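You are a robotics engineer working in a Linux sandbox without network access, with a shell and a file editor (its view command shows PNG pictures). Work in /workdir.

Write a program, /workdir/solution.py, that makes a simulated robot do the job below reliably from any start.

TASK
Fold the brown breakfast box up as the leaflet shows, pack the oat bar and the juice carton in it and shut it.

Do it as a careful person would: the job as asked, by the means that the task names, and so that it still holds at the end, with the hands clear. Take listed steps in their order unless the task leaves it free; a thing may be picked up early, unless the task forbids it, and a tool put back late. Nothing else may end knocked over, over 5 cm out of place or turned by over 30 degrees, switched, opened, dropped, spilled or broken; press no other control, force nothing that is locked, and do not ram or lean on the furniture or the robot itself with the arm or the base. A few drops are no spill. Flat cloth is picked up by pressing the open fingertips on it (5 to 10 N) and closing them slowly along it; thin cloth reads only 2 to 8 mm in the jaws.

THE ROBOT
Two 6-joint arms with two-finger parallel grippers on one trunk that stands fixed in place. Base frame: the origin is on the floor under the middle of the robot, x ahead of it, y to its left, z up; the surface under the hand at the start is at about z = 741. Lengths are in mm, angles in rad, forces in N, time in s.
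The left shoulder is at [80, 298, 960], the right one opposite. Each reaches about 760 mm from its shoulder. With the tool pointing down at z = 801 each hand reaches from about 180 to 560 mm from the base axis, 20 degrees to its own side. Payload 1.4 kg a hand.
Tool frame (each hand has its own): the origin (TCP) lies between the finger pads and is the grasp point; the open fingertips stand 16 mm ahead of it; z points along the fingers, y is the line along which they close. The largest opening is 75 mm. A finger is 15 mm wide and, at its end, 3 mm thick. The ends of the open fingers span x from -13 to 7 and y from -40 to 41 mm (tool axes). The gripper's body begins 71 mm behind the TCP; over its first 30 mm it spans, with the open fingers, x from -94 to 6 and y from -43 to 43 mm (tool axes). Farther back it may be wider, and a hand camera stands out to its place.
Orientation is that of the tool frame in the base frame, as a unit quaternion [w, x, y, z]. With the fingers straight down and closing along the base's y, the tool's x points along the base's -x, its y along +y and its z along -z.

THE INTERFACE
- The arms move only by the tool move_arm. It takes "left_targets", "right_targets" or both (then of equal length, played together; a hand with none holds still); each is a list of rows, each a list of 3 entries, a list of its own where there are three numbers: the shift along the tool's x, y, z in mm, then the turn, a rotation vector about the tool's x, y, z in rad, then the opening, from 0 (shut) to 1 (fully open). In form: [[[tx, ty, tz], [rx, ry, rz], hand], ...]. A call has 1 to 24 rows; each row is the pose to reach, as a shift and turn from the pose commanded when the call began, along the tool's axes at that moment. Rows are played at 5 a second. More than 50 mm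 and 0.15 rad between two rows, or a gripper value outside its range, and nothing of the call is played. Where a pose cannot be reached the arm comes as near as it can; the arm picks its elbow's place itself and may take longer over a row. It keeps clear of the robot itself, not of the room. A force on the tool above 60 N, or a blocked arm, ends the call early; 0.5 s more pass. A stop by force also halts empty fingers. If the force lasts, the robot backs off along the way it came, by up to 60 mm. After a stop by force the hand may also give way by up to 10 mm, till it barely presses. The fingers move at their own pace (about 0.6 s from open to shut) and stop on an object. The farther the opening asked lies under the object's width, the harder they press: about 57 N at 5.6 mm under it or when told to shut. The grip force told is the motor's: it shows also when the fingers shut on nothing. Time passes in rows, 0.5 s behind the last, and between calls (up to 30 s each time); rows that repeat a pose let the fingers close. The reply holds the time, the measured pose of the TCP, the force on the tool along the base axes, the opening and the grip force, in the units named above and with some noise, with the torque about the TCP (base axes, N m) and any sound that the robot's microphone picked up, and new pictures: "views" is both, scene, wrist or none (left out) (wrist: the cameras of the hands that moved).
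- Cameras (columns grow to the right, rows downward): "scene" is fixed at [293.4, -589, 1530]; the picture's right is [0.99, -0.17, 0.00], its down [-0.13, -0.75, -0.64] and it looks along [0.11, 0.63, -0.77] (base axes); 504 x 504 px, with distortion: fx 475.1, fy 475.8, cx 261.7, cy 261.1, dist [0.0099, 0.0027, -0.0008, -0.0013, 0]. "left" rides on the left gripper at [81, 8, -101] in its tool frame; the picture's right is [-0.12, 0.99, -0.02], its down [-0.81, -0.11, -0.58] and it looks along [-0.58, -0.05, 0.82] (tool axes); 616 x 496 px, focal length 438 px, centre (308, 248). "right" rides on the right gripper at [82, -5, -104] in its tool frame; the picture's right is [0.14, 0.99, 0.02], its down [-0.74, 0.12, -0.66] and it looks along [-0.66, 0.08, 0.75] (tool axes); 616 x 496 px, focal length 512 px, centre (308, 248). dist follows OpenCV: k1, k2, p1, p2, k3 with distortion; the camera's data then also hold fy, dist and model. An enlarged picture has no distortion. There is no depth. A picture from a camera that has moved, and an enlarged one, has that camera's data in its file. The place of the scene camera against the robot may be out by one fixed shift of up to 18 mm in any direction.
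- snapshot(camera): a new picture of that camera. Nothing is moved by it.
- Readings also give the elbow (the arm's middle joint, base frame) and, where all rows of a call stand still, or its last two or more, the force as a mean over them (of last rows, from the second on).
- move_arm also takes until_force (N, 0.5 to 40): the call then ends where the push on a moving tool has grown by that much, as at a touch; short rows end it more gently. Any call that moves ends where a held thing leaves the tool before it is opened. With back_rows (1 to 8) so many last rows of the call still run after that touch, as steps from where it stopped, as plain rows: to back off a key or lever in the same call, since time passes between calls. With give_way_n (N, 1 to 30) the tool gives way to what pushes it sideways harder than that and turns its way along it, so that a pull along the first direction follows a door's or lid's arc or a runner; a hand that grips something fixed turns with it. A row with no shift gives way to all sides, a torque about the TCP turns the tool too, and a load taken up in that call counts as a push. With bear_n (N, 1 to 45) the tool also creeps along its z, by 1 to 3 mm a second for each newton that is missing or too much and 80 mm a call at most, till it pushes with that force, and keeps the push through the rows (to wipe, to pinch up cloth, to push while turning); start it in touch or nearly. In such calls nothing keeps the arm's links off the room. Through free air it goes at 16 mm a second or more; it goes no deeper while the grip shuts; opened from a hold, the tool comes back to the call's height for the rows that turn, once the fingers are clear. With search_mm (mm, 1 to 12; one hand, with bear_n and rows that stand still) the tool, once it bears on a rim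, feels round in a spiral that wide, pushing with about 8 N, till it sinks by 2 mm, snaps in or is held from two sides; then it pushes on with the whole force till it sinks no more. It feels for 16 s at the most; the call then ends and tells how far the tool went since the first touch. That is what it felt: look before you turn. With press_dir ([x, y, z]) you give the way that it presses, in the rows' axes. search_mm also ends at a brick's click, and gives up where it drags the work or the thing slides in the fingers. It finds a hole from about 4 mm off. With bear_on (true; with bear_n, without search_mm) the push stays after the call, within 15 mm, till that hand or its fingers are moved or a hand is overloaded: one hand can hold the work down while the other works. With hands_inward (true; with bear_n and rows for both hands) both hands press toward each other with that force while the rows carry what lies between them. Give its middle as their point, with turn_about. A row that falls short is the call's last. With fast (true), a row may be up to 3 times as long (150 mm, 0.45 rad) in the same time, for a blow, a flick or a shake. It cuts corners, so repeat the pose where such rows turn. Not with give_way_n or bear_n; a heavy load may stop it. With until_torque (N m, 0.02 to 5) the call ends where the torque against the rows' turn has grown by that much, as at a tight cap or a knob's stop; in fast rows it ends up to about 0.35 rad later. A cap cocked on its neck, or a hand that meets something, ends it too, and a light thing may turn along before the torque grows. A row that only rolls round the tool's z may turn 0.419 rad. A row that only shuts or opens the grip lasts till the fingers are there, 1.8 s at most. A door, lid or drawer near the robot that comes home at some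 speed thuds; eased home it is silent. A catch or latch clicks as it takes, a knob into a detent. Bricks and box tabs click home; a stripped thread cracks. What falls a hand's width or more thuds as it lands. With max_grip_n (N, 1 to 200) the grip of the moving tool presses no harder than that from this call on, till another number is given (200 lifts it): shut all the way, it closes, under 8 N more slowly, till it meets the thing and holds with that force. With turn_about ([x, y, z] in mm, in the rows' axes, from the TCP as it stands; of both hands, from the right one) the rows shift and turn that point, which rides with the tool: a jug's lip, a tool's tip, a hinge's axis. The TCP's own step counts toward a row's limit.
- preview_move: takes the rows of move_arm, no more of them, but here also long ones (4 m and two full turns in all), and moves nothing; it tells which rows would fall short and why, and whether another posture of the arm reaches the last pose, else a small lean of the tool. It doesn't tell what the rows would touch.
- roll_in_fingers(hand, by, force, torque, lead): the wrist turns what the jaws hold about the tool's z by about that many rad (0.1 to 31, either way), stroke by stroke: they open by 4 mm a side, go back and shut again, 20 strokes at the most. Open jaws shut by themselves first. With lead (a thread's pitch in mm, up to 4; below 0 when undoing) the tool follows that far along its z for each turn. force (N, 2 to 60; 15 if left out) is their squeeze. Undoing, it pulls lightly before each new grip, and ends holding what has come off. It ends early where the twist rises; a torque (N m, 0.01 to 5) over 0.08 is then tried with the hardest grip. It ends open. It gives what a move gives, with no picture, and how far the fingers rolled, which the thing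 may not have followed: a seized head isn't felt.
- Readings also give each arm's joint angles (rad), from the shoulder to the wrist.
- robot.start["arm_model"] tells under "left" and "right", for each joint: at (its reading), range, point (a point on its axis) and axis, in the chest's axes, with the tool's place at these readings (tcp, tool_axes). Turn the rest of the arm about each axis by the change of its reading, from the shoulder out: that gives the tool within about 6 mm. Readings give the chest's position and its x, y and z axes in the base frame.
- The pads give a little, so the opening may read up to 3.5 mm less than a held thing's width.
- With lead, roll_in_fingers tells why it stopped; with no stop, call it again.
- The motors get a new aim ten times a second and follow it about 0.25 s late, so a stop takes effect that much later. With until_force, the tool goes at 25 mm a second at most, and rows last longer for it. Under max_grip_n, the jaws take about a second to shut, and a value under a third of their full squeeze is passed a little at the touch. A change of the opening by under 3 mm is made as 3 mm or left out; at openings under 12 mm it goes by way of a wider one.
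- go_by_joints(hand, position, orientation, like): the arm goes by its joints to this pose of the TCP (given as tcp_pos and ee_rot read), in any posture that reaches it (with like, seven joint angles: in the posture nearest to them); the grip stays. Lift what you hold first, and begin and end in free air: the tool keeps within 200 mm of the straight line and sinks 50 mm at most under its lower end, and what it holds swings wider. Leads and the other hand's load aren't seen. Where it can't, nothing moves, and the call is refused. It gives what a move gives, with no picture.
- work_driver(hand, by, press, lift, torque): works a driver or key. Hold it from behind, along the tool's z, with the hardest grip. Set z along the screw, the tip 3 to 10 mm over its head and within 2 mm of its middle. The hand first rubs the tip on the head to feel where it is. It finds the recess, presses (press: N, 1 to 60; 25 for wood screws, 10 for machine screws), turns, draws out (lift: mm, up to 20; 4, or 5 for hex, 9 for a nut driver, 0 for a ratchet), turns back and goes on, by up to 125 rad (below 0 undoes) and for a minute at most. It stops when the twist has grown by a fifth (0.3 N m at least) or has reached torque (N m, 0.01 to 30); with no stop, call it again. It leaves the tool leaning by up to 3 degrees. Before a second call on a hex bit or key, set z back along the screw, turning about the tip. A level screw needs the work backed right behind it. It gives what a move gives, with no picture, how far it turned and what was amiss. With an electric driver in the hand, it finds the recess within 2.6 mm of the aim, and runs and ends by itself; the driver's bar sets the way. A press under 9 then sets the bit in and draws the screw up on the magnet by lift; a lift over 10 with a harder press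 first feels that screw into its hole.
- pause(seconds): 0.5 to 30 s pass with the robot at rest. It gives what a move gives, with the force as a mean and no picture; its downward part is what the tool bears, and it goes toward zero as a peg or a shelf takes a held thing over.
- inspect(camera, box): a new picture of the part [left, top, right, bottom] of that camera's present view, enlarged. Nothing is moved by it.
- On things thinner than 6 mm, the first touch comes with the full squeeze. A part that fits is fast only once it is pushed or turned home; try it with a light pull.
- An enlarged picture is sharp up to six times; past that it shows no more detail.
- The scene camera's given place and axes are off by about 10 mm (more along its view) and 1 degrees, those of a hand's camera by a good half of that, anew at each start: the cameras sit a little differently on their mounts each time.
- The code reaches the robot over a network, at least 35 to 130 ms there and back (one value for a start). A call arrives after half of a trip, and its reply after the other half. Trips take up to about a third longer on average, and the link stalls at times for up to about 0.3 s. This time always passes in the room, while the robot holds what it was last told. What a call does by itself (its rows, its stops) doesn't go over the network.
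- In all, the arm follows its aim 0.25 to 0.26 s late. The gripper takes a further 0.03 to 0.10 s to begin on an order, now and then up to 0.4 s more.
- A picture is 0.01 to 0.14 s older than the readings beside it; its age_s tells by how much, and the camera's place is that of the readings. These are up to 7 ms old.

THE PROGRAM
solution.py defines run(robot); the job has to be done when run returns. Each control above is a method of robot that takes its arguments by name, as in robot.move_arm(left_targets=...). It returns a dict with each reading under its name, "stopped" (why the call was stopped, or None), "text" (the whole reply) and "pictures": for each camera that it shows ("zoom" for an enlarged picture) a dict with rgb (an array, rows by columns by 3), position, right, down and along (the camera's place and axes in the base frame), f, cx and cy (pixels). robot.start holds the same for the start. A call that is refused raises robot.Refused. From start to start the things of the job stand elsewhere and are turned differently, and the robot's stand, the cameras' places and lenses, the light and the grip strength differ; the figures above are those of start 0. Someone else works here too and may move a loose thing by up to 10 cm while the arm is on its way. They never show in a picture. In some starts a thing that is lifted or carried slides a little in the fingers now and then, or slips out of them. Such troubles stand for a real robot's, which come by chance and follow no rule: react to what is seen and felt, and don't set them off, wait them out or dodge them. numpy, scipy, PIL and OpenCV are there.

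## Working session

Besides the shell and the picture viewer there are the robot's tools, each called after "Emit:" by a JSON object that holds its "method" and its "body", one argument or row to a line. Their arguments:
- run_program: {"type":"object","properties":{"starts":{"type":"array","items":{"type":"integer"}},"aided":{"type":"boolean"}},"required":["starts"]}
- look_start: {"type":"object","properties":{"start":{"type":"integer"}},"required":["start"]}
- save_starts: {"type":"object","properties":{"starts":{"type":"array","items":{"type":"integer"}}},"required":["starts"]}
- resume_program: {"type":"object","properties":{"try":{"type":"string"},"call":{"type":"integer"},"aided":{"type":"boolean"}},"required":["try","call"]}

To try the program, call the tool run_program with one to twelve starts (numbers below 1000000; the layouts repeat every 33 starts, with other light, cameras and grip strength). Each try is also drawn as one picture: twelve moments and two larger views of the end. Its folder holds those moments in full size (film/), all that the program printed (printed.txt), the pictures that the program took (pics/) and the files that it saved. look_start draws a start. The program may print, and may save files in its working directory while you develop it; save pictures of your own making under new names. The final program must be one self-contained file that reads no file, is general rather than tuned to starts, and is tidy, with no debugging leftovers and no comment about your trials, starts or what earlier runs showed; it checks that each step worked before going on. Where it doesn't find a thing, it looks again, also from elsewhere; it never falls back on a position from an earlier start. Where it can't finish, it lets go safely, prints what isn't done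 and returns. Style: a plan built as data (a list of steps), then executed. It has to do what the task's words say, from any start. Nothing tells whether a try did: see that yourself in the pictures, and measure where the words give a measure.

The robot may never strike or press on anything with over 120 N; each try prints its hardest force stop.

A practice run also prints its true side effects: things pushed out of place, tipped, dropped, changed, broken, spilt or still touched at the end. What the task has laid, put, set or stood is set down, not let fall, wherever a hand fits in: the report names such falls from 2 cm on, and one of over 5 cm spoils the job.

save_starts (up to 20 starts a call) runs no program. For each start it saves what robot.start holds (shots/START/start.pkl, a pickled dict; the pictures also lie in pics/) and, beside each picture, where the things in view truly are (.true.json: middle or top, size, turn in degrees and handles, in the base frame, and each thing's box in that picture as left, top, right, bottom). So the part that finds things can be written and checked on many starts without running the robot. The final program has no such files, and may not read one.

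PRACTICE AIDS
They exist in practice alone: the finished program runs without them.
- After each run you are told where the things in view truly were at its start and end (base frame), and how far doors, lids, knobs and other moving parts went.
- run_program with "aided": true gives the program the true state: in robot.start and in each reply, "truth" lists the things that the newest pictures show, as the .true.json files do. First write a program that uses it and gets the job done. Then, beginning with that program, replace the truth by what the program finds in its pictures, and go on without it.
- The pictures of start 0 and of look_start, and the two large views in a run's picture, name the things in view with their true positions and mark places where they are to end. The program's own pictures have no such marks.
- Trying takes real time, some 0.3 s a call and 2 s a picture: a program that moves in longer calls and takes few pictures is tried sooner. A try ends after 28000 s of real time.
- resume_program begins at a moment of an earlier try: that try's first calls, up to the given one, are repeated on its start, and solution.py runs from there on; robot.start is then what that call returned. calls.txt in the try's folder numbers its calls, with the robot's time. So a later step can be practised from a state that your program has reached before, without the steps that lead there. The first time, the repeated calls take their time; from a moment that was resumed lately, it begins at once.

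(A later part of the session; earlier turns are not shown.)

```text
truly, at the end (base frame, mm): brown breakfast box left wall top middle [431.0, 112.0, 817.0], turned to 88.8 degrees (shut 90.0, open 0.0); brown breakfast box right wall top middle [443.0, -98.0, 817.0], turned to 88.1 degrees (shut 90.0, open 0.0); brown breakfast box left lid wing middle [432.0, 104.0, 788.0], turned to 89.1 degrees (shut 90.0, open 0.0); brown breakfast box left outer wall middle [431.0, 115.0, 782.0], turned to 89.6 degrees (shut 90.0, open 0.0); brown breakfast box left inner wall middle [432.0, 108.0, 783.0], turned to 90.6 degrees (shut 90.0, open 0.0); brown breakfast box right lid wing middle [443.0, -90.0, 788.0], turned to 89.1 degrees (shut 90.0, open 0.0); brown breakfast box right front ear middle [406.0, -100.0, 781.0], turned to 89.6 degrees (shut 90.0, open 0.0); brown breakfast box lid middle [437.0, 7.0, 814.0], turned to 90.9 degrees (shut 90.0, open 0.0); brown breakfast box right inner wall middle [443.0, -94.0, 783.0], turned to 91.3 degrees (shut 90.0, open 0.0); brown breakfast box right outer wall middle [443.0, -101.0, 782.0], turned to 89.6 degrees (shut 90.0, open 0.0); brown breakfast box front wall middle [370.0, 3.0, 782.0], turned to 89.2 degrees (shut 90.0, open 0.0); brown breakfast box tuck flap middle [373.0, 3.0, 781.0], turned to 88.7 degrees (shut 90.0, open 0.0); brown breakfast box back wall middle [503.0, 11.0, 782.0], turned to 91.1 degrees (shut 90.0, open 0.0); leaflet middle [796.0, 141.0, 879.0], turned -85.0 degrees
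truly, parts that move: brown breakfast box left front ear turns from 90 (shut) to 0 (open) degrees: -0 at the start, -76.9 to 145.2 on the way, 89.6 at the end; brown breakfast box left outer wall turns from 90 (shut) to 0 (open) degrees: 0 at the start, -0.4 to 90.3 on the way, 89.6 at the end; brown breakfast box left wall top turns from 90 (shut) to 0 (open) degrees: 0 at the start, 0 to 98.2 on the way, 88.8 at the end; brown breakfast box front wall turns from 90 (shut) to 0 (open) degrees: 0 at the start, -1.5 to 162.1 on the way, 89.2 at the end; brown breakfast box right wall top turns from 90 (shut) to 0 (open) degrees: 0 at the start, 0 to 94.3 on the way, 88.1 at the end; brown breakfast box left inner wall turns from 90 (shut) to 0 (open) degrees: 0 at the start, 0 to 109.3 on the way, 90.6 at the end; brown breakfast box right outer wall turns from 90 (shut) to 0 (open) degrees: 0 at the start, -0.1 to 90.4 on the way, 89.6 at the end; brown breakfast box right inner wall turns from 90 (shut) to 0 (open) degrees: 0 at the start, 0 to 109.5 on the way, 91.3 at the end
done 1984s

start 63: the program ran to its end; ended at 1309 s after 615 calls; force stops 0; side effects: none; picture: runs/195_start63/film.png
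truly, at the start (base frame, mm): brown breakfast box middle [309.0, -25.0, 749.0], turned -85.0 degrees; oat bar middle [287.0, 466.0, 757.0], turned -142.0 degrees; brown breakfast box inside top [313.0, -24.0, 751.0], turned -85.0 degrees; juice carton middle [294.0, -369.0, 763.0], turned -98.0 degrees; brown breakfast box left wall top middle [293.0, 156.0, 749.0], turned to 0.0 degrees (shut 90.0, open 0.0); brown breakfast box left outer wall middle [296.0, 118.0, 749.0], turned to 0.0 degrees (shut 90.0, open 0.0); brown breakfast box left inner wall middle [290.0, 193.0, 749.0], turned to 0.0 degrees (shut 90.0, open 0.0); brown breakfast box front wall middle [208.0, -33.0, 749.0], turned to 0.0 degrees (shut 90.0, open 0.0); brown breakfast box right front ear middle [221.0, -168.0, 749.0], turned to -0.0 degrees (shut 90.0, open 0.0); brown breakfast box right outer wall middle [321.0, -167.0, 749.0], turned to 0.0 degrees (shut 90.0, open 0.0); brown breakfast box left back ear middle [396.0, 118.0, 749.0], turned to 0.0 degrees (shut 90.0, open 0.0); brown breakfast box left front ear middle [198.0, 101.0, 749.0], turned to -0.0 degrees (shut 90.0, open 0.0); brown breakfast box right wall top middle [324.0, -205.0, 749.0], turned to 0.0 degrees (shut 90.0, open 0.0); brown breakfast box back wall middle [409.0, -16.0, 749.0], turned to -0.0 degrees (shut 90.0, open 0.0); brown breakfast box right back ear middle [419.0, -151.0, 749.0], turned to 0.0 degrees (shut 90.0, open 0.0); brown breakfast box right inner wall middle [327.0, -242.0, 749.0], turned to 0.0 degrees (shut 90.0, open 0.0)
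truly, at the end (base frame, mm): brown breakfast box left wall top middle [427.0, 117.0, 818.0], turned to 88.5 degrees (shut 90.0, open 0.0); brown breakfast box right wall top middle [441.0, -93.0, 818.0], turned to 88.4 degrees (shut 90.0, open 0.0); brown breakfast box left lid wing middle [428.0, 109.0, 790.0], turned to 89.1 degrees (shut 90.0, open 0.0); brown breakfast box left outer wall middle [427.0, 120.0, 784.0], turned to 89.6 degrees (shut 90.0, open 0.0); brown breakfast box left inner wall middle [427.0, 113.0, 784.0], turned to 90.9 degrees (shut 90.0, open 0.0); brown breakfast box right lid wing middle [441.0, -85.0, 790.0], turned to 89.1 degrees (shut 90.0, open 0.0); brown breakfast box right front ear middle [405.0, -96.0, 783.0], turned to 89.6 degrees (shut 90.0, open 0.0); brown breakfast box right inner wall middle [441.0, -89.0, 784.0], turned to 91.0 degrees (shut 90.0, open 0.0); brown breakfast box right outer wall middle [442.0, -96.0, 784.0], turned to 89.6 degrees (shut 90.0, open 0.0); brown breakfast box lid middle [435.0, 12.0, 816.0], turned to 91.0 degrees (shut 90.0, open 0.0); brown breakfast box front wall middle [368.0, 7.0, 784.0], turned to 89.3 degrees (shut 90.0, open 0.0); brown breakfast box tuck flap middle [371.0, 8.0, 783.0], turned to 88.7 degrees (shut 90.0, open 0.0); brown breakfast box back wall middle [500.0, 16.0, 784.0], turned to 91.1 degrees (shut 90.0, open 0.0); leaflet middle [805.0, 5.0, 880.0], turned -89.0 degrees
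truly, parts that move: brown breakfast box left wall top turns from 90 (shut) to 0 (open) degrees: 0 at the start, 0 to 99.4 on the way, 88.5 at the end; brown breakfast box left outer wall turns from 90 (shut) to 0 (open) degrees: 0 at the start, -1.1 to 90.3 on the way, 89.6 at the end; brown breakfast box left inner wall turns from 90 (shut) to 0 (open) degrees: 0 at the start, 0 to 107.5 on the way, 90.9 at the end; brown breakfast box front wall turns from 90 (shut) to 0 (open) degrees: 0 at the start, -2.5 to 161.9 on the way, 89.3 at the end; brown breakfast box right front ear turns from 90 (shut) to 0 (open) degrees: -0 at the start, -76.1 to 139.3 on the way, 89.6 at the end; brown breakfast box right outer wall turns from 90 (shut) to 0 (open) degrees: 0 at the start, -0.1 to 90.4 on the way, 89.6 at the end; brown breakfast box left back ear turns from 90 (shut) to 0 (open) degrees: 0 at the start, -0.8 to 146.6 on the way, 89.6 at the end; brown breakfast box left front ear turns from 90 (shut) to 0 (open) degrees: -0 at the start, -76.1 to 144.4 on the way, 89.6 at the end
done 1843s

start 65: the program ran to its end; ended at 455 s after 203 calls; force stops 0; side effects: none; picture: runs/195_start65/film.png
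truly, at the start (base frame, mm): brown breakfast box middle [400.0, -14.0, 751.0], turned -47.0 degrees; oat bar middle [465.0, 452.0, 758.0], turned -157.0 degrees; brown breakfast box inside top [403.0, -11.0, 752.0], turned -47.0 degrees; juice carton middle [308.0, -319.0, 764.0], turned -14.0 degrees; brown breakfast box front wall middle [326.0, -83.0, 751.0], turned to 0.0 degrees (shut 90.0, open 0.0); brown breakfast box left back ear middle [381.0, 153.0, 751.0], turned to 0.0 degrees (shut 90.0, open 0.0); brown breakfast box left wall top middle [277.0, 118.0, 751.0], turned to 0.0 degrees (shut 90.0, open 0.0); brown breakfast box left inner wall middle [251.0, 145.0, 751.0], turned to 0.0 degrees (shut 90.0, open 0.0); brown breakfast box left outer wall middle [302.0, 91.0, 751.0], turned to 0.0 degrees (shut 90.0, open 0.0); brown breakfast box left lid wing middle [463.0, 214.0, 751.0], turned to 0.0 degrees (shut 90.0, open 0.0); brown breakfast box right front ear middle [419.0, -181.0, 751.0], turned to -0.0 degrees (shut 90.0, open 0.0); brown breakfast box left front ear middle [235.0, 17.0, 751.0], turned to -0.0 degrees (shut 90.0, open 0.0); brown breakfast box back wall middle [474.0, 55.0, 751.0], turned to -0.0 degrees (shut 90.0, open 0.0); brown breakfast box right outer wall middle [498.0, -118.0, 751.0], turned to 0.0 degrees (shut 90.0, open 0.0); brown breakfast box lid middle [547.0, 123.0, 751.0], turned to 0.0 degrees (shut 90.0, open 0.0); brown breakfast box right wall top middle [524.0, -146.0, 751.0], turned to 0.0 degrees (shut 90.0, open 0.0)
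truly, at the end (base frame, mm): brown breakfast box middle [400.0, -14.0, 751.0], turned -47.0 degrees; oat bar middle [588.0, 333.0, 758.0], turned -176.0 degrees; brown breakfast box inside top [403.0, -11.0, 752.0], turned -47.0 degrees; juice carton middle [308.0, -319.0, 764.0], turned -14.0 degrees; brown breakfast box left back ear middle [381.0, 153.0, 751.0], turned to 0.0 degrees (shut 90.0, open 0.0); brown breakfast box left outer wall middle [302.0, 91.0, 751.0], turned to 0.0 degrees (shut 90.0, open 0.0); brown breakfast box back wall middle [474.0, 55.0, 751.0], turned to -0.0 degrees (shut 90.0, open 0.0); brown breakfast box left wall top middle [277.0, 118.0, 751.0], turned to 0.0 degrees (shut 90.0, open 0.0); brown breakfast box right front ear middle [419.0, -181.0, 751.0], turned to -0.0 degrees (shut 90.0, open 0.0); brown breakfast box left inner wall middle [251.0, 145.0, 751.0], turned to 0.0 degrees (shut 90.0, open 0.0); brown breakfast box left lid wing middle [463.0, 214.0, 751.0], turned to 0.0 degrees (shut 90.0, open 0.0); brown breakfast box left front ear middle [235.0, 17.0, 751.0], turned to -0.0 degrees (shut 90.0, open 0.0); brown breakfast box lid middle [547.0, 123.0, 751.0], turned to 0.0 degrees (shut 90.0, open 0.0); brown breakfast box front wall middle [326.0, -83.0, 751.0], turned to 0.0 degrees (shut 90.0, open 0.0); brown breakfast box right outer wall middle [498.0, -118.0, 751.0], turned to 0.0 degrees (shut 90.0, open 0.0); brown breakfast box right back ear middle [565.0, -44.0, 751.0], turned to 0.0 degrees (shut 90.0, open 0.0)
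truly, parts that move: brown breakfast box front wall turns from 90 (shut) to 0 (open) degrees: 0 at the start, 0 to 0 on the way, 0 at the end; brown breakfast box left back ear turns from 90 (shut) to 0 (open) degrees: 0 at the start, 0 to 0 on the way, 0 at the end; brown breakfast box left wall top turns from 90 (shut) to 0 (open) degrees: 0 at the start, 0 to 0 on the way, 0 at the end; brown breakfast box left inner wall turns from 90 (shut) to 0 (open) degrees: 0 at the start, 0 to 0 on the way, 0 at the end; brown breakfast box left outer wall turns from 90 (shut) to 0 (open) degrees: 0 at the start, 0 to 0 on the way, 0 at the end; brown breakfast box left lid wing turns from 90 (shut) to 0 (open) degrees: 0 at the start, 0 to 0 on the way, 0 at the end; brown breakfast box right front ear turns from 90 (shut) to 0 (open) degrees: -0 at the start, -0 to -0 on the way, -0 at the end; brown breakfast box left front ear turns from 90 (shut) to 0 (open) degrees: -0 at the start, -0 to -0 on the way, -0 at the end
Could not put the juice carton aside (attempt 1): the juice carton is not to be found.
Could not put the juice carton aside (attempt 2): the juice carton is not to be found.
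Could not put the juice carton aside (attempt 3): the juice carton is not to be found.
TROUBLE 203 could not put the juice carton aside ['carry_out:48']

start 86: the program ran to its end; ended at 1896 s after 1090 calls; force stops 0; side effects: togo left side is still touched; togo left inner is still touched; picture: runs/195_start86/film.png
truly, at the start (base frame, mm): brown breakfast box middle [355.0, 125.0, 732.0], turned -83.0 degrees; oat bar middle [249.0, 452.0, 739.0], turned -122.0 degrees; brown breakfast box inside top [359.0, 126.0, 733.0], turned -83.0 degrees; juice carton middle [422.0, -290.0, 746.0], turned -113.0 degrees; brown breakfast box left front ear middle [240.0, 247.0, 732.0], turned to -0.0 degrees (shut 90.0, open 0.0); brown breakfast box left wall top middle [333.0, 305.0, 732.0], turned to 0.0 degrees (shut 90.0, open 0.0); brown breakfast box left outer wall middle [337.0, 267.0, 732.0], turned to 0.0 degrees (shut 90.0, open 0.0); brown breakfast box left inner wall middle [328.0, 342.0, 732.0], turned to 0.0 degrees (shut 90.0, open 0.0); brown breakfast box left back ear middle [437.0, 272.0, 732.0], turned to 0.0 degrees (shut 90.0, open 0.0); brown breakfast box front wall middle [255.0, 113.0, 732.0], turned to 0.0 degrees (shut 90.0, open 0.0); brown breakfast box back wall middle [456.0, 138.0, 732.0], turned to -0.0 degrees (shut 90.0, open 0.0); brown breakfast box left lid wing middle [540.0, 273.0, 732.0], turned to 0.0 degrees (shut 90.0, open 0.0); brown breakfast box right front ear middle [273.0, -21.0, 732.0], turned to -0.0 degrees (shut 90.0, open 0.0); brown breakfast box lid middle [554.0, 150.0, 732.0], turned to 0.0 degrees (shut 90.0, open 0.0); brown breakfast box right outer wall middle [373.0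, -16.0, 732.0], turned to 0.0 degrees (shut 90.0, open 0.0); brown breakfast box right back ear middle [471.0, 4.0, 732.0], turned to 0.0 degrees (shut 90.0, open 0.0)
truly, at the end (base frame, mm): brown breakfast box middle [435.0, 87.0, 732.0], turned -116.0 degrees; oat bar middle [486.0, 89.0, 742.0], turned 64.0 degrees; brown breakfast box inside top [438.0, 85.0, 733.0], turned -116.0 degrees; juice carton middle [536.0, -325.0, 746.0], turned -89.0 degrees; brown breakfast box left inner wall middle [479.0, 178.0, 767.0], turned to 94.1 degrees (shut 90.0, open 0.0); brown breakfast box left outer wall middle [482.0, 184.0, 767.0], turned to 90.3 degrees (shut 90.0, open 0.0); brown breakfast box left front ear middle [448.0, 197.0, 765.0], turned to 89.9 degrees (shut 90.0, open 0.0); brown breakfast box left wall top middle [480.0, 181.0, 801.0], turned to 86.3 degrees (shut 90.0, open 0.0); brown breakfast box front wall middle [375.0, 116.0, 766.0], turned to 89.7 degrees (shut 90.0, open 0.0); brown breakfast box left lid wing middle [549.0, 168.0, 867.0], turned to 0.0 degrees (shut 90.0, open 0.0); brown breakfast box back wall middle [495.0, 58.0, 767.0], turned to 89.6 degrees (shut 90.0, open 0.0); brown breakfast box right outer wall middle [387.0, -11.0, 767.0], turned to 89.6 degrees (shut 90.0, open 0.0); brown breakfast box right wall top middle [388.0, -8.0, 801.0], turned to 86.4 degrees (shut 90.0, open 0.0); brown breakfast box right front ear middle [356.0, 8.0, 765.0], turned to 89.6 degrees (shut 90.0, open 0.0); brown breakfast box right inner wall middle [390.0, -4.0, 767.0], turned to 92.9 degrees (shut 90.0, open 0.0); brown breakfast box right back ear middle [421.0, -24.0, 765.0], turned to 89.6 degrees (shut 90.0, open 0.0)
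truly, parts that move: brown breakfast box left front ear turns from 90 (shut) to 0 (open) degrees: -0 at the start, -77.2 to 145.9 on the way, 89.9 at the end; brown breakfast box left wall top turns from 90 (shut) to 0 (open) degrees: 0 at the start, 0 to 99.5 on the way, 86.3 at the end; brown breakfast box left outer wall turns from 90 (shut) to 0 (open) degrees: 0 at the start, 0 to 90.4 on the way, 90.3 at the end; brown breakfast box left inner wall turns from 90 (shut) to 0 (open) degrees: 0 at the start, 0 to 109.7 on the way, 94.1 at the end; brown breakfast box left back ear turns from 90 (shut) to 0 (open) degrees: 0 at the start, -1.4 to 147.2 on the way, 89.9 at the end; brown breakfast box front wall turns from 90 (shut) to 0 (open) degrees: 0 at the start, -0.2 to 162.2 on the way, 89.7 at the end; brown breakfast box back wall turns from 90 (shut) to 0 (open) degrees: -0 at the start, -0.1 to 95.2 on the way, 89.6 at the end; brown breakfast box left lid wing turns from 90 (shut) to 0 (open) degrees: 0 at the start, 0 to 0 on the way, 0 at the end
Could not pack the juice carton (attempt 1): the juice carton has slipped.
Could not pack the juice carton (attempt 2): the juice carton is still in the way.
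Could not pack the juice carton (attempt 3): the juice carton has slipped.
TROUBLE 1090 could not pack the juice carton ['carry_out:48']

start 87: the program ran to its end; ended at 1329 s after 608 calls; force stops 0; side effects: none; picture: runs/195_start87/film.png
truly, at the start (base frame, mm): brown breakfast box middle [317.0, 22.0, 739.0], turned -84.0 degrees; oat bar middle [375.0, -324.0, 748.0], turned 105.0 degrees; brown breakfast box inside top [321.0, 23.0, 741.0], turned -84.0 degrees; juice carton middle [535.0, 376.0, 753.0], turned -129.0 degrees; brown breakfast box right wall top middle [334.0, -158.0, 739.0], turned to 0.0 degrees (shut 90.0, open 0.0); brown breakfast box right inner wall middle [338.0, -195.0, 739.0], turned to 0.0 degrees (shut 90.0, open 0.0); brown breakfast box right outer wall middle [331.0, -120.0, 739.0], turned to 0.0 degrees (shut 90.0, open 0.0); brown breakfast box right back ear middle [429.0, -102.0, 739.0], turned to 0.0 degrees (shut 90.0, open 0.0); brown breakfast box right front ear middle [231.0, -122.0, 739.0], turned to -0.0 degrees (shut 90.0, open 0.0); brown breakfast box right lid wing middle [529.0, -81.0, 739.0], turned to 0.0 degrees (shut 90.0, open 0.0); brown breakfast box back wall middle [418.0, 32.0, 739.0], turned to -0.0 degrees (shut 90.0, open 0.0); brown breakfast box front wall middle [217.0, 13.0, 739.0], turned to 0.0 degrees (shut 90.0, open 0.0); brown breakfast box lid middle [517.0, 42.0, 739.0], turned to -0.0 degrees (shut 90.0, open 0.0); brown breakfast box left inner wall middle [296.0, 239.0, 739.0], turned to 0.0 degrees (shut 90.0, open 0.0); brown breakfast box left wall top middle [300.0, 202.0, 739.0], turned to 0.0 degrees (shut 90.0, open 0.0); brown breakfast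 box tuck flap middle [612.0, 51.0, 739.0], turned to -0.0 degrees (shut 90.0, open 0.0)
truly, at the end (base frame, mm): brown breakfast box right wall top middle [451.0, -93.0, 809.0], turned to 84.3 degrees (shut 90.0, open 0.0); brown breakfast box left wall top middle [433.0, 116.0, 809.0], turned to 87.3 degrees (shut 90.0, open 0.0); brown breakfast box right lid wing middle [450.0, -86.0, 780.0], turned to 89.1 degrees (shut 90.0, open 0.0); brown breakfast box right inner wall middle [450.0, -90.0, 775.0], turned to 95.1 degrees (shut 90.0, open 0.0); brown breakfast box right outer wall middle [451.0, -97.0, 774.0], turned to 89.6 degrees (shut 90.0, open 0.0); brown breakfast box left lid wing middle [434.0, 108.0, 780.0], turned to 89.1 degrees (shut 90.0, open 0.0); brown breakfast box lid middle [442.0, 11.0, 806.0], turned to 91.0 degrees (shut 90.0, open 0.0); brown breakfast box left inner wall middle [434.0, 112.0, 775.0], turned to 92.1 degrees (shut 90.0, open 0.0); brown breakfast box left front ear middle [397.0, 113.0, 773.0], turned to 89.6 degrees (shut 90.0, open 0.0); brown breakfast box left outer wall middle [433.0, 120.0, 774.0], turned to 89.6 degrees (shut 90.0, open 0.0); brown breakfast box front wall middle [375.0, 6.0, 774.0], turned to 89.3 degrees (shut 90.0, open 0.0); brown breakfast box tuck flap middle [378.0, 6.0, 773.0], turned to 88.7 degrees (shut 90.0, open 0.0); brown breakfast box back wall middle [508.0, 17.0, 774.0], turned to 91.1 degrees (shut 90.0, open 0.0); leaflet middle [784.0, 124.0, 871.0], turned -83.0 degrees
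truly, parts that move: brown breakfast box right wall top turns from 90 (shut) to 0 (open) degrees: 0 at the start, 0 to 97.7 on the way, 84.3 at the end; brown breakfast box right inner wall turns from 90 (shut) to 0 (open) degrees: 0 at the start, 0 to 111.2 on the way, 95.1 at the end; brown breakfast box right outer wall turns from 90 (shut) to 0 (open) degrees: 0 at the start, -0.1 to 90.4 on the way, 89.6 at the end; brown breakfast box right back ear turns from 90 (shut) to 0 (open) degrees: 0 at the start, 0 to 145.6 on the way, 89.6 at the end; brown breakfast box right front ear turns from 90 (shut) to 0 (open) degrees: -0 at the start, -45.3 to 139.9 on the way, 89.6 at the end; brown breakfast box right lid wing turns from 90 (shut) to 0 (open) degrees: 0 at the start, 0 to 93.4 on the way, 89.1 at the end; brown breakfast box back wall turns from 90 (shut) to 0 (open) degrees: -0 at the start, -0 to 95.7 on the way, 91.1 at the end; brown breakfast box front wall turns from 90 (shut) to 0 (open) degrees: 0 at the start, -1.1 to 153.4 on the way, 89.3 at the end
done 1918s

start 88: the program ran to its end; ended at 1403 s after 651 calls; force stops 0; side effects: none; picture: runs/195_start88/film.png
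truly, at the start (base frame, mm): brown breakfast box middle [401.0, 141.0, 745.0], turned -93.0 degrees; oat bar middle [368.0, -196.0, 753.0], turned -15.0 degrees; brown breakfast box inside top [405.0, 140.0, 747.0], turned -93.0 degrees; juice carton middle [323.0, 426.0, 758.0], turned 107.0 degrees; brown breakfast box right front ear middle [295.0, 10.0, 745.0], turned to -0.0 degrees (shut 90.0, open 0.0); brown breakfast box right wall top middle [393.0, -40.0, 745.0], turned to 0.0 degrees (shut 90.0, open 0.0); brown breakfast box right outer wall middle [394.0, -2.0, 745.0], turned to 0.0 degrees (shut 90.0, open 0.0); brown breakfast box right inner wall middle [391.0, -77.0, 745.0], turned to 0.0 degrees (shut 90.0, open 0.0); brown breakfast box front wall middle [300.0, 145.0, 745.0], turned to 0.0 degrees (shut 90.0, open 0.0); brown breakfast box left front ear middle [307.0, 280.0, 745.0], turned to -0.0 degrees (shut 90.0, open 0.0); brown breakfast box left outer wall middle [407.0, 284.0, 745.0], turned to 0.0 degrees (shut 90.0, open 0.0); brown breakfast box right back ear middle [494.0, 1.0, 745.0], turned to 0.0 degrees (shut 90.0, open 0.0); brown breakfast box left wall top middle [409.0, 321.0, 745.0], turned to 0.0 degrees (shut 90.0, open 0.0); brown breakfast box left inner wall middle [410.0, 359.0, 745.0], turned to 0.0 degrees (shut 90.0, open 0.0); brown breakfast box back wall middle [502.0, 136.0, 745.0], turned to -0.0 degrees (shut 90.0, open 0.0); brown breakfast box left back ear middle [506.0, 271.0, 745.0], turned to 0.0 degrees (shut 90.0, open 0.0)
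truly, at the end (base frame, mm): brown breakfast box left wall top middle [428.0, 111.0, 814.0], turned to 85.9 degrees (shut 90.0, open 0.0); brown breakfast box right wall top middle [441.0, -99.0, 814.0], turned to 84.2 degrees (shut 90.0, open 0.0); brown breakfast box left lid wing middle [429.0, 104.0, 786.0], turned to 89.1 degrees (shut 90.0, open 0.0); brown breakfast box right lid wing middle [441.0, -91.0, 786.0], turned to 89.1 degrees (shut 90.0, open 0.0); brown breakfast box left inner wall middle [428.0, 108.0, 781.0], turned to 93.5 degrees (shut 90.0, open 0.0); brown breakfast box right inner wall middle [441.0, -95.0, 781.0], turned to 95.1 degrees (shut 90.0, open 0.0); brown breakfast box lid middle [435.0, 6.0, 812.0], turned to 91.0 degrees (shut 90.0, open 0.0); brown breakfast box left outer wall middle [428.0, 115.0, 780.0], turned to 89.6 degrees (shut 90.0, open 0.0); brown breakfast box right front ear middle [405.0, -101.0, 779.0], turned to 89.6 degrees (shut 90.0, open 0.0); brown breakfast box right outer wall middle [442.0, -102.0, 780.0], turned to 89.6 degrees (shut 90.0, open 0.0); brown breakfast box front wall middle [368.0, 2.0, 779.0], turned to 89.3 degrees (shut 90.0, open 0.0); brown breakfast box tuck flap middle [371.0, 2.0, 778.0], turned to 88.7 degrees (shut 90.0, open 0.0); brown breakfast box back wall middle [500.0, 11.0, 780.0], turned to 91.1 degrees (shut 90.0, open 0.0); leaflet middle [854.0, 132.0, 876.0], turned -86.0 degrees
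truly, parts that move: brown breakfast box right front ear turns from 90 (shut) to 0 (open) degrees: -0 at the start, -76.8 to 139.2 on the way, 89.6 at the end; brown breakfast box right wall top turns from 90 (shut) to 0 (open) degrees: 0 at the start, -0.2 to 93.8 on the way, 84.2 at the end; brown breakfast box right outer wall turns from 90 (shut) to 0 (open) degrees: 0 at the start, 0 to 90.4 on the way, 89.6 at the end; brown breakfast box right inner wall turns from 90 (shut) to 0 (open) degrees: 0 at the start, -0.3 to 112.2 on the way, 95.1 at the end; brown breakfast box front wall turns from 90 (shut) to 0 (open) degrees: 0 at the start, -0.2 to 162 on the way, 89.3 at the end; brown breakfast box left front ear turns from 90 (shut) to 0 (open) degrees: -0 at the start, -76.8 to 143.9 on the way, 89.6 at the end; brown breakfast box left outer wall turns from 90 (shut) to 0 (open) degrees: 0 at the start, -1 to 90.4 on the way, 89.6 at the end; brown breakfast box right back ear turns from 90 (shut) to 0 (open) degrees: 0 at the start, 0 to 144.2 on the way, 89.6 at the end
done 2046s

start 89: the program ran to its end; ended at 1393 s after 641 calls; force stops 0; side effects: none; picture: runs/195_start89/film.png
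truly, at the start (base frame, mm): brown breakfast box middle [415.0, 57.0, 740.0], turned -139.0 degrees; oat bar middle [526.0, -319.0, 748.0], turned 18.0 degrees; brown breakfast box inside top [418.0, 54.0, 742.0], turned -139.0 degrees; juice carton middle [360.0, 367.0, 754.0], turned -147.0 degrees; brown breakfast box front wall middle [348.0, 132.0, 740.0], turned to 0.0 degrees (shut 90.0, open 0.0); brown breakfast box right wall top middle [279.0, -63.0, 740.0], turned to 0.0 degrees (shut 90.0, open 0.0); brown breakfast box right back ear middle [380.0, -107.0, 740.0], turned to 0.0 degrees (shut 90.0, open 0.0); brown breakfast box right outer wall middle [308.0, -38.0, 740.0], turned to 0.0 degrees (shut 90.0, open 0.0); brown breakfast box right inner wall middle [252.0, -88.0, 740.0], turned to 0.0 degrees (shut 90.0, open 0.0); brown breakfast box left front ear middle [450.0, 221.0, 740.0], turned to -0.0 degrees (shut 90.0, open 0.0); brown breakfast box right lid wing middle [456.0, -176.0, 740.0], turned to 0.0 degrees (shut 90.0, open 0.0); brown breakfast box right front ear middle [248.0, 42.0, 740.0], turned to -0.0 degrees (shut 90.0, open 0.0); brown breakfast box left outer wall middle [522.0, 151.0, 740.0], turned to 0.0 degrees (shut 90.0, open 0.0); brown breakfast box back wall middle [482.0, -19.0, 740.0], turned to -0.0 degrees (shut 90.0, open 0.0); brown breakfast box left wall top middle [551.0, 176.0, 740.0], turned to 0.0 degrees (shut 90.0, open 0.0); brown breakfast box left inner wall middle [579.0, 201.0, 740.0], turned to 0.0 degrees (shut 90.0, open 0.0)
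truly, at the end (base frame, mm): brown breakfast box left wall top middle [433.0, 114.0, 810.0], turned to 84.8 degrees (shut 90.0, open 0.0); brown breakfast box right wall top middle [453.0, -95.0, 810.0], turned to 85.5 degrees (shut 90.0, open 0.0); brown breakfast box left lid wing middle [434.0, 106.0, 781.0], turned to 89.1 degrees (shut 90.0, open 0.0); brown breakfast box left inner wall middle [433.0, 110.0, 776.0], turned to 94.6 degrees (shut 90.0, open 0.0); brown breakfast box left outer wall middle [433.0, 117.0, 775.0], turned to 89.6 degrees (shut 90.0, open 0.0); brown breakfast box lid middle [443.0, 9.0, 807.0], turned to 91.1 degrees (shut 90.0, open 0.0); brown breakfast box right lid wing middle [452.0, -88.0, 781.0], turned to 89.1 degrees (shut 90.0, open 0.0); brown breakfast box right inner wall middle [452.0, -92.0, 776.0], turned to 93.9 degrees (shut 90.0, open 0.0); brown breakfast box right front ear middle [416.0, -99.0, 774.0], turned to 89.6 degrees (shut 90.0, open 0.0); brown breakfast box right outer wall middle [453.0, -99.0, 775.0], turned to 89.6 degrees (shut 90.0, open 0.0); brown breakfast box front wall middle [376.0, 3.0, 775.0], turned to 89.3 degrees (shut 90.0, open 0.0); brown breakfast box tuck flap middle [379.0, 3.0, 774.0], turned to 88.5 degrees (shut 90.0, open 0.0); brown breakfast box back wall middle [508.0, 15.0, 775.0], turned to 90.9 degrees (shut 90.0, open 0.0); leaflet middle [825.0, 9.0, 871.0], turned -93.0 degrees
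truly, parts that move: brown breakfast box front wall turns from 90 (shut) to 0 (open) degrees: 0 at the start, -1.6 to 161.3 on the way, 89.3 at the end; brown breakfast box right wall top turns from 90 (shut) to 0 (open) degrees: 0 at the start, 0 to 94.2 on the way, 85.5 at the end; brown breakfast box right back ear turns from 90 (shut) to 0 (open) degrees: 0 at the start, 0 to 142.5 on the way, 89.6 at the end; brown breakfast box right outer wall turns from 90 (shut) to 0 (open) degrees: 0 at the start, -0.2 to 90.4 on the way, 89.6 at the end; brown breakfast box right inner wall turns from 90 (shut) to 0 (open) degrees: 0 at the start, 0 to 111.4 on the way, 93.9 at the end; brown breakfast box left front ear turns from 90 (shut) to 0 (open) degrees: -0 at the start, -73.6 to 145.8 on the way, 89.6 at the end; brown breakfast box right lid wing turns from 90 (shut) to 0 (open) degrees: 0 at the start, 0 to 93.4 on the way, 89.1 at the end; brown breakfast box right front ear turns from 90 (shut) to 0 (open) degrees: -0 at the start, -73.6 to 139.5 on the way, 89.6 at the end
done 2048s
```

```bash
cd /workdir; RUN=195_start65 w/lg '== .*: 1 ' | cut -c1-140 | head -30; sed -n 38,100p src/g_prepare.py; w/pv 195_65:-12:
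```

```text
195_start65
== 82: 1 put the oat bar aside
 i 87 oat bar 0.5 [462.2 452.8] 23 [107.3 36.7 17.8] ERR [0.5 -0.2 0.4] -0 true size [110.0, 38.0, 18.0]
 seen_at 89 oat bar True
90 l [0 0 8] e[-2.1 0.1 0.3] f[0.4 -0.1 -0.7] w61.0
93 l [-296 366 8] e[-1.7 -2.5 1. ] f[0.3 0.5 -1. ] w39.0
94 l [-296 366 8] e[-2.6 -2.3 0.4] f[0.4 0.5 -0.9] w45.0
95 l [-296 366 8] e[-2.4 -2.3 0.4] f[0.4 0.5 -1. ] w41.0
96 l [-296 366 8] e[-2.4 -2.3 0.4] f[0.4 0.5 -1. ] w38.0
97 l [-296 366 8] e[-2.4 -2.3 0.4] f[0.4 0.5 -1. ] w44.0
98 l [-296 366 8] e[-2.4 -2.3 0.4] f[0.4 0.5 -1. ] w40.0
99 l [-296 366 8] e[-2.4 -2.3 0.4] f[0.4 0.5 -1. ] w37.8 g3.8
100 l [585 335 778] e[2.5 -0.9 1.5] f[-0.4 0. 0.6] w37.8 g3.7
101 l [585 335 760] e[-3.5 -1.4 -0.6] f[0.2 0.1 0.7] w37.8 g3.5
102 l [-126 375 8] e[0.7 -1. -0.6] f[-0.6 -0.5 2.3] w74.8
103 l [572 334 808] e[2.2 -0.8 1. ] f[0.1 0. -1. ] w74.8
 i 107 oat bar 0.5 [586.1 333.2] 4 [108.1 37. 17.8] ERR [1.3 -1. 0.4] -1 true size [110.0, 38.0, 18.0]
== 107: 2 put the juice carton aside
 i 112 juice carton 3.1 [302.6 -325.3] 74 [92.1 53.6 33.6] ERR [-3.3 -7.1 2.3] -3 true size [52.0, 88.0, 29.0]
 i 117 juice carton 3.3 [302.3 -326. ] 75 [92.1 53.6 33.7] ERR [-3.6 -7.8 2.3] -1 true size [52.0, 88.0, 29.0]
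 i 123 juice carton 3.4 [302.4 -326.1] 75 [92.1 53.6 33.7] ERR [-3.5 -7.9 2.3] -1 true size [52.0, 88.0, 29.0]
 i 129 juice carton 3.4 [302.2 -325.9] 75 [92.1 53.6 33.7] ERR [-3.8 -7.6 2.3] -1 true size [52.0, 88.0, 29.0]
RETRY 129 the juice carton is not to be found ['put_aside:179', 'find_item:90']
130 r [133 -257 142] e[-0.4 0.5 -1.3] f[0.1 -0.3 1.2] w75.0
131 r [301 -286 954] e[4.3 0.1 -1.1] f[-0.7 -0.2 1.1] w75.0
132 l [-154 311 132] e[0.3 -0.2 -0. ] f[-0. 0.1 0.1] w74.8
133 l [510 311 943] e[3.1 -0.4 0.6] f[-0.5 0.1 0.2] w74.8
 # 143 0.90/1021 moved [-0. -0.4 0.3] 0.0 ERR [-0. -0.4 0.3] 0.0
 i 148 juice carton 3.4 [302.4 -326.2] 75 [92.2 53.6 33.7] ERR [-3.6 -8. 2.3] -1 true size [52.0, 88.0, 29.0]
 i 154 juice carton 3.4 [302. -326.] 75 [92.1 53.6 33.7] ERR [-3.9 -7.8 2.3] -1 true size [52.0, 88.0, 29.0]
        for dx, dy, *way in TOUR:
            point = np.clip(middle[0], 370, 410) + dx, side * (np.clip(side * middle[1] - 60, -150, 30) + dy), 740
            with suppress(Trouble):
                if job.face(side, np.array(point), *way):
                    views[side].append(job.view(side))
                    calibration.add(views[side][-1])
        job.rest(side)
        camera.arm.learn_lag(views[side])
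    if min(map(calibration.agreeing, job.cameras.values())) < 7:
        raise Trouble("the views of the blank do not agree")
    job.box, job.level = Box(calibration.place), calibration.place[2, 3]
    job.near, job.far = apply(job.box.pose, RIM_POINT)[:, 0].min() + 10, max(farthest(job.box.pose) + 8, 630)
    for arm in job.arms.values():
        arm.goal = arm.base @ arm.tool(arm.true_joints(arm.wanted)) @ TIP
    for view in views[1] + views[-1]:
        view.pose = view.camera.pose(view)
    for item in job.items.values():
        guess_item(job, item, views[1] + views[-1])


def farthest(pose):
    return apply(pose, RIM_POINT)[:, 0].max()


def guess_item(job, item, views):
    """Takes the place that the most views agree on."""
    spots = [spot for view in views if (spot := item.spot(view, job.level))]
    if spots:
        def backing(spot):
            return sum(merit * max(0, 1 - norm(place - spot[1]) / 70) for merit, place, _ in spots)
        item.pose = shift(*max(spots, key=backing)[1])
    return bool(spots)


def side_of(job, item):
    return 1 if item.pose[1, 3] < job.box.pose[1, 3] else -1


def find_item(job, item):
    """Measures a thing from close by, and looks round for it if it is not there."""
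    for _ in range(4):
        error = np.inf
        if item.pose is not None:
            side = side_of(job, item)
            views = [job.view(side) for swing in (55, -55) if job.face(side, item.pose[:3, 3], swing, distance=290)]
            error = item.measure(views, job.level)
        if error < 2.5:
            return
        if np.isinf(error):
            for side in job.free_sides():
                job.rest(side)
            guess_item(job, item, [view for side in job.free_sides() for view in survey(job, side)])
    raise Trouble(f"the {item.name} is not to be found")


def grip_pose(item, flip, lean, slant=0):
    """The fingertips' pose in a thing's own frame, for a shallow grip across its middle."""
    orientation = rz(flip) @ rx(slant) @ aim(0, 0, lean)
    height = max(6.5 + item.size[1] / 2 * abs(sin(slant)), item.size[2] - 15) + .1 * lean
    along = orientation[:3, 2]
    return shift(*(0, 0, item.size[2] / 2) + along * (height - item.size[2] / 2) / along[2]) @ orientation
```

View /workdir/w/m.png

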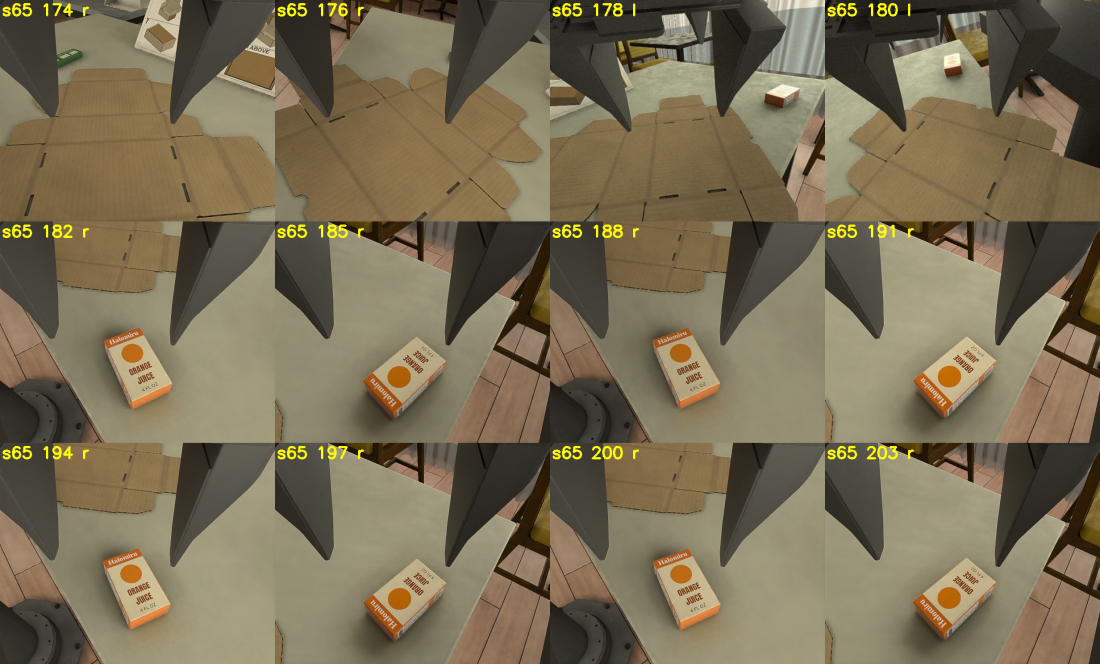

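```bash
cd /workdir && grep -n "class Camera" -A75 src/d_see.py | grep -n -i "white\|class View\|self.raw\|hidden\|def \|self.pose\|self.q" ; head -c 600 runs/195_start65/pics/$(ls runs/195_start65/pics | grep json | tail -1); ls runs/195_start65/pics | tail -4; nproc; sed -n '/^class View/,/def project/p' src/d_see.py; sed -n '/^class Camera/,/def tip_to_see/p' src/d_see.py
```

```text
4:24-    def __init__(self, arm, picture):
5:25-        self.arm, self.white = arm, np.ones(3, "f")
8:28-    def pose(self, view):
12:32-    def tip_to_see(self, point, orientation, distance):
17:37-    def learn_white(self, views):
19:39-        table = np.vstack([view.raw[::4, ::4][~view.hidden[::4, ::4]] for view in views])
23:43-            table = np.vstack([view.raw[view.hidden][::16] for view in views])
24:44-        self.white = np.median(table[table.max(1) <= 250], 0)
27:47-class View:
30:50-    def __init__(self, camera, picture, other):
33:53-        self.camera, self.q = camera, arm.q if q is None else q
35:55-        self.pose = camera.pose(self)
37:57-        self.raw = cv2.GaussianBlur(picture["rgb"].astype("f"), (0, 0), .7) + 1
38:58-        hidden = np.zeros(self.raw.shape[:2], "uint8")
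39:59-        tool = self.pose @ inv(camera.on_tool @ arm.mount)
46:66-            cv2.fillConvexPoly(hidden, cv2.convexHull(pixels.astype("int32")), 1)
49:69-                cv2.circle(hidden, pixel.astype(int), int(1.15 * radius * self.focal / depth), 1, -1)
50:70-        self.hidden = cv2.dilate(hidden, np.ones((13, 13))) > 0
52:72-    def moved(self, change):
54:74-        view.pose = self.pose @ change
57:77-    def project(self, points):
58:78-        local = (points - self.pose[:3, 3]) @ self.pose[:3, :3]
61:81-    def rays(self, pixels):
62:82-        return np.c_[(pixels - self.centre) / self.focal, np.ones(len(pixels))] @ self.pose[:3, :3].T
64:84-    def on_level(self, pixels, height):
66:86-        return self.pose[:3, 3] + rays * ((height - self.pose[2, 3]) / np.minimum(rays[:, 2:], -.01))
68:88-    def card(self):
69:89-        """For each pixel 1 where it shows card, 0 where it doesn't, and NaN where it is hidden."""
70:90-        red, green, blue = cv2.split(self.raw / self.camera.white)
73:93-        burnt = (self.raw[..., 0] > 251) * np.minimum((253 - self.raw[..., 2]) / 16, warmth / .07)
75:95-        card[self.hidden | (self.raw.max(-1) < 14)] = np.nan
{"position": [247.9, -215.5, 1007.6], "right": [0.8631, 0.5046, -0.0211], "down": [0.4078, -0.6715, 0.6188], "along": [0.298, -0.5426, -0.7853], "f": 469.9, "cx": 308.0, "cy": 248.0, "age_s": 0.025}237_right.json
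237_right.png
240_right.json
240_right.png
2
class View:
    """One picture of a hand's camera, with the pixels marked that the robot itself hides."""

    def __init__(self, camera, picture, other):
        arm = camera.arm
        q = arm.inverse(camera_pose(picture) @ inv(camera.on_tool))
        self.camera, self.q = camera, arm.q if q is None else q
        self.command, self.motion, self.wrench = arm.command, arm.motion, arm.wrench
        self.pose = camera.pose(self)
        self.focal, self.centre = picture["f"], np.array([picture["cx"], picture["cy"]]) - .5
        self.raw = cv2.GaussianBlur(picture["rgb"].astype("f"), (0, 0), .7) + 1
        hidden = np.zeros(self.raw.shape[:2], "uint8")
        tool = self.pose @ inv(camera.on_tool @ arm.mount)
        hulls = [list(itertools.product((-94, 12), (-60, 60), (-68, -85)))]
        for jaw, pair in itertools.product((1, -1), zip(FINGER_SECTIONS, FINGER_SECTIONS[1:])):
            hulls.append([(x, jaw * (arm.width / 2 + y), z) for z, back, thick in pair
                          for x in (back, 7) for y in (-1, thick)])
        for hull in hulls:
            pixels = self.project(apply(tool, hull))[0].clip(-5000, 5000)
            cv2.fillConvexPoly(hidden, cv2.convexHull(pixels.astype("int32")), 1)
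        for pixel, depth, radius in zip(*self.project(other.balls(other.q, other.width)), BALLS[:, 4]):
            if depth > radius and abs(pixel).max() < 2000:
                cv2.circle(hidden, pixel.astype(int), int(1.15 * radius * self.focal / depth), 1, -1)
        self.hidden = cv2.dilate(hidden, np.ones((13, 13))) > 0

    def moved(self, change):
        view = copy.copy(self)
        view.pose = self.pose @ change
        return view

    def project(self, points):
class Camera:
    """A hand's camera: its place on the tool, and the colour that it gives to grey things."""

    def __init__(self, arm, picture):
        self.arm, self.white = arm, np.ones(3, "f")
        self.on_tool = inv(arm.tool(arm.q)) @ camera_pose(picture)

    def pose(self, view):
        arm = self.arm
        return arm.base @ arm.tool(arm.true_joints(view.q, view.motion, view.wrench)) @ self.on_tool @ arm.mount

    def tip_to_see(self, point, orientation, distance):
```

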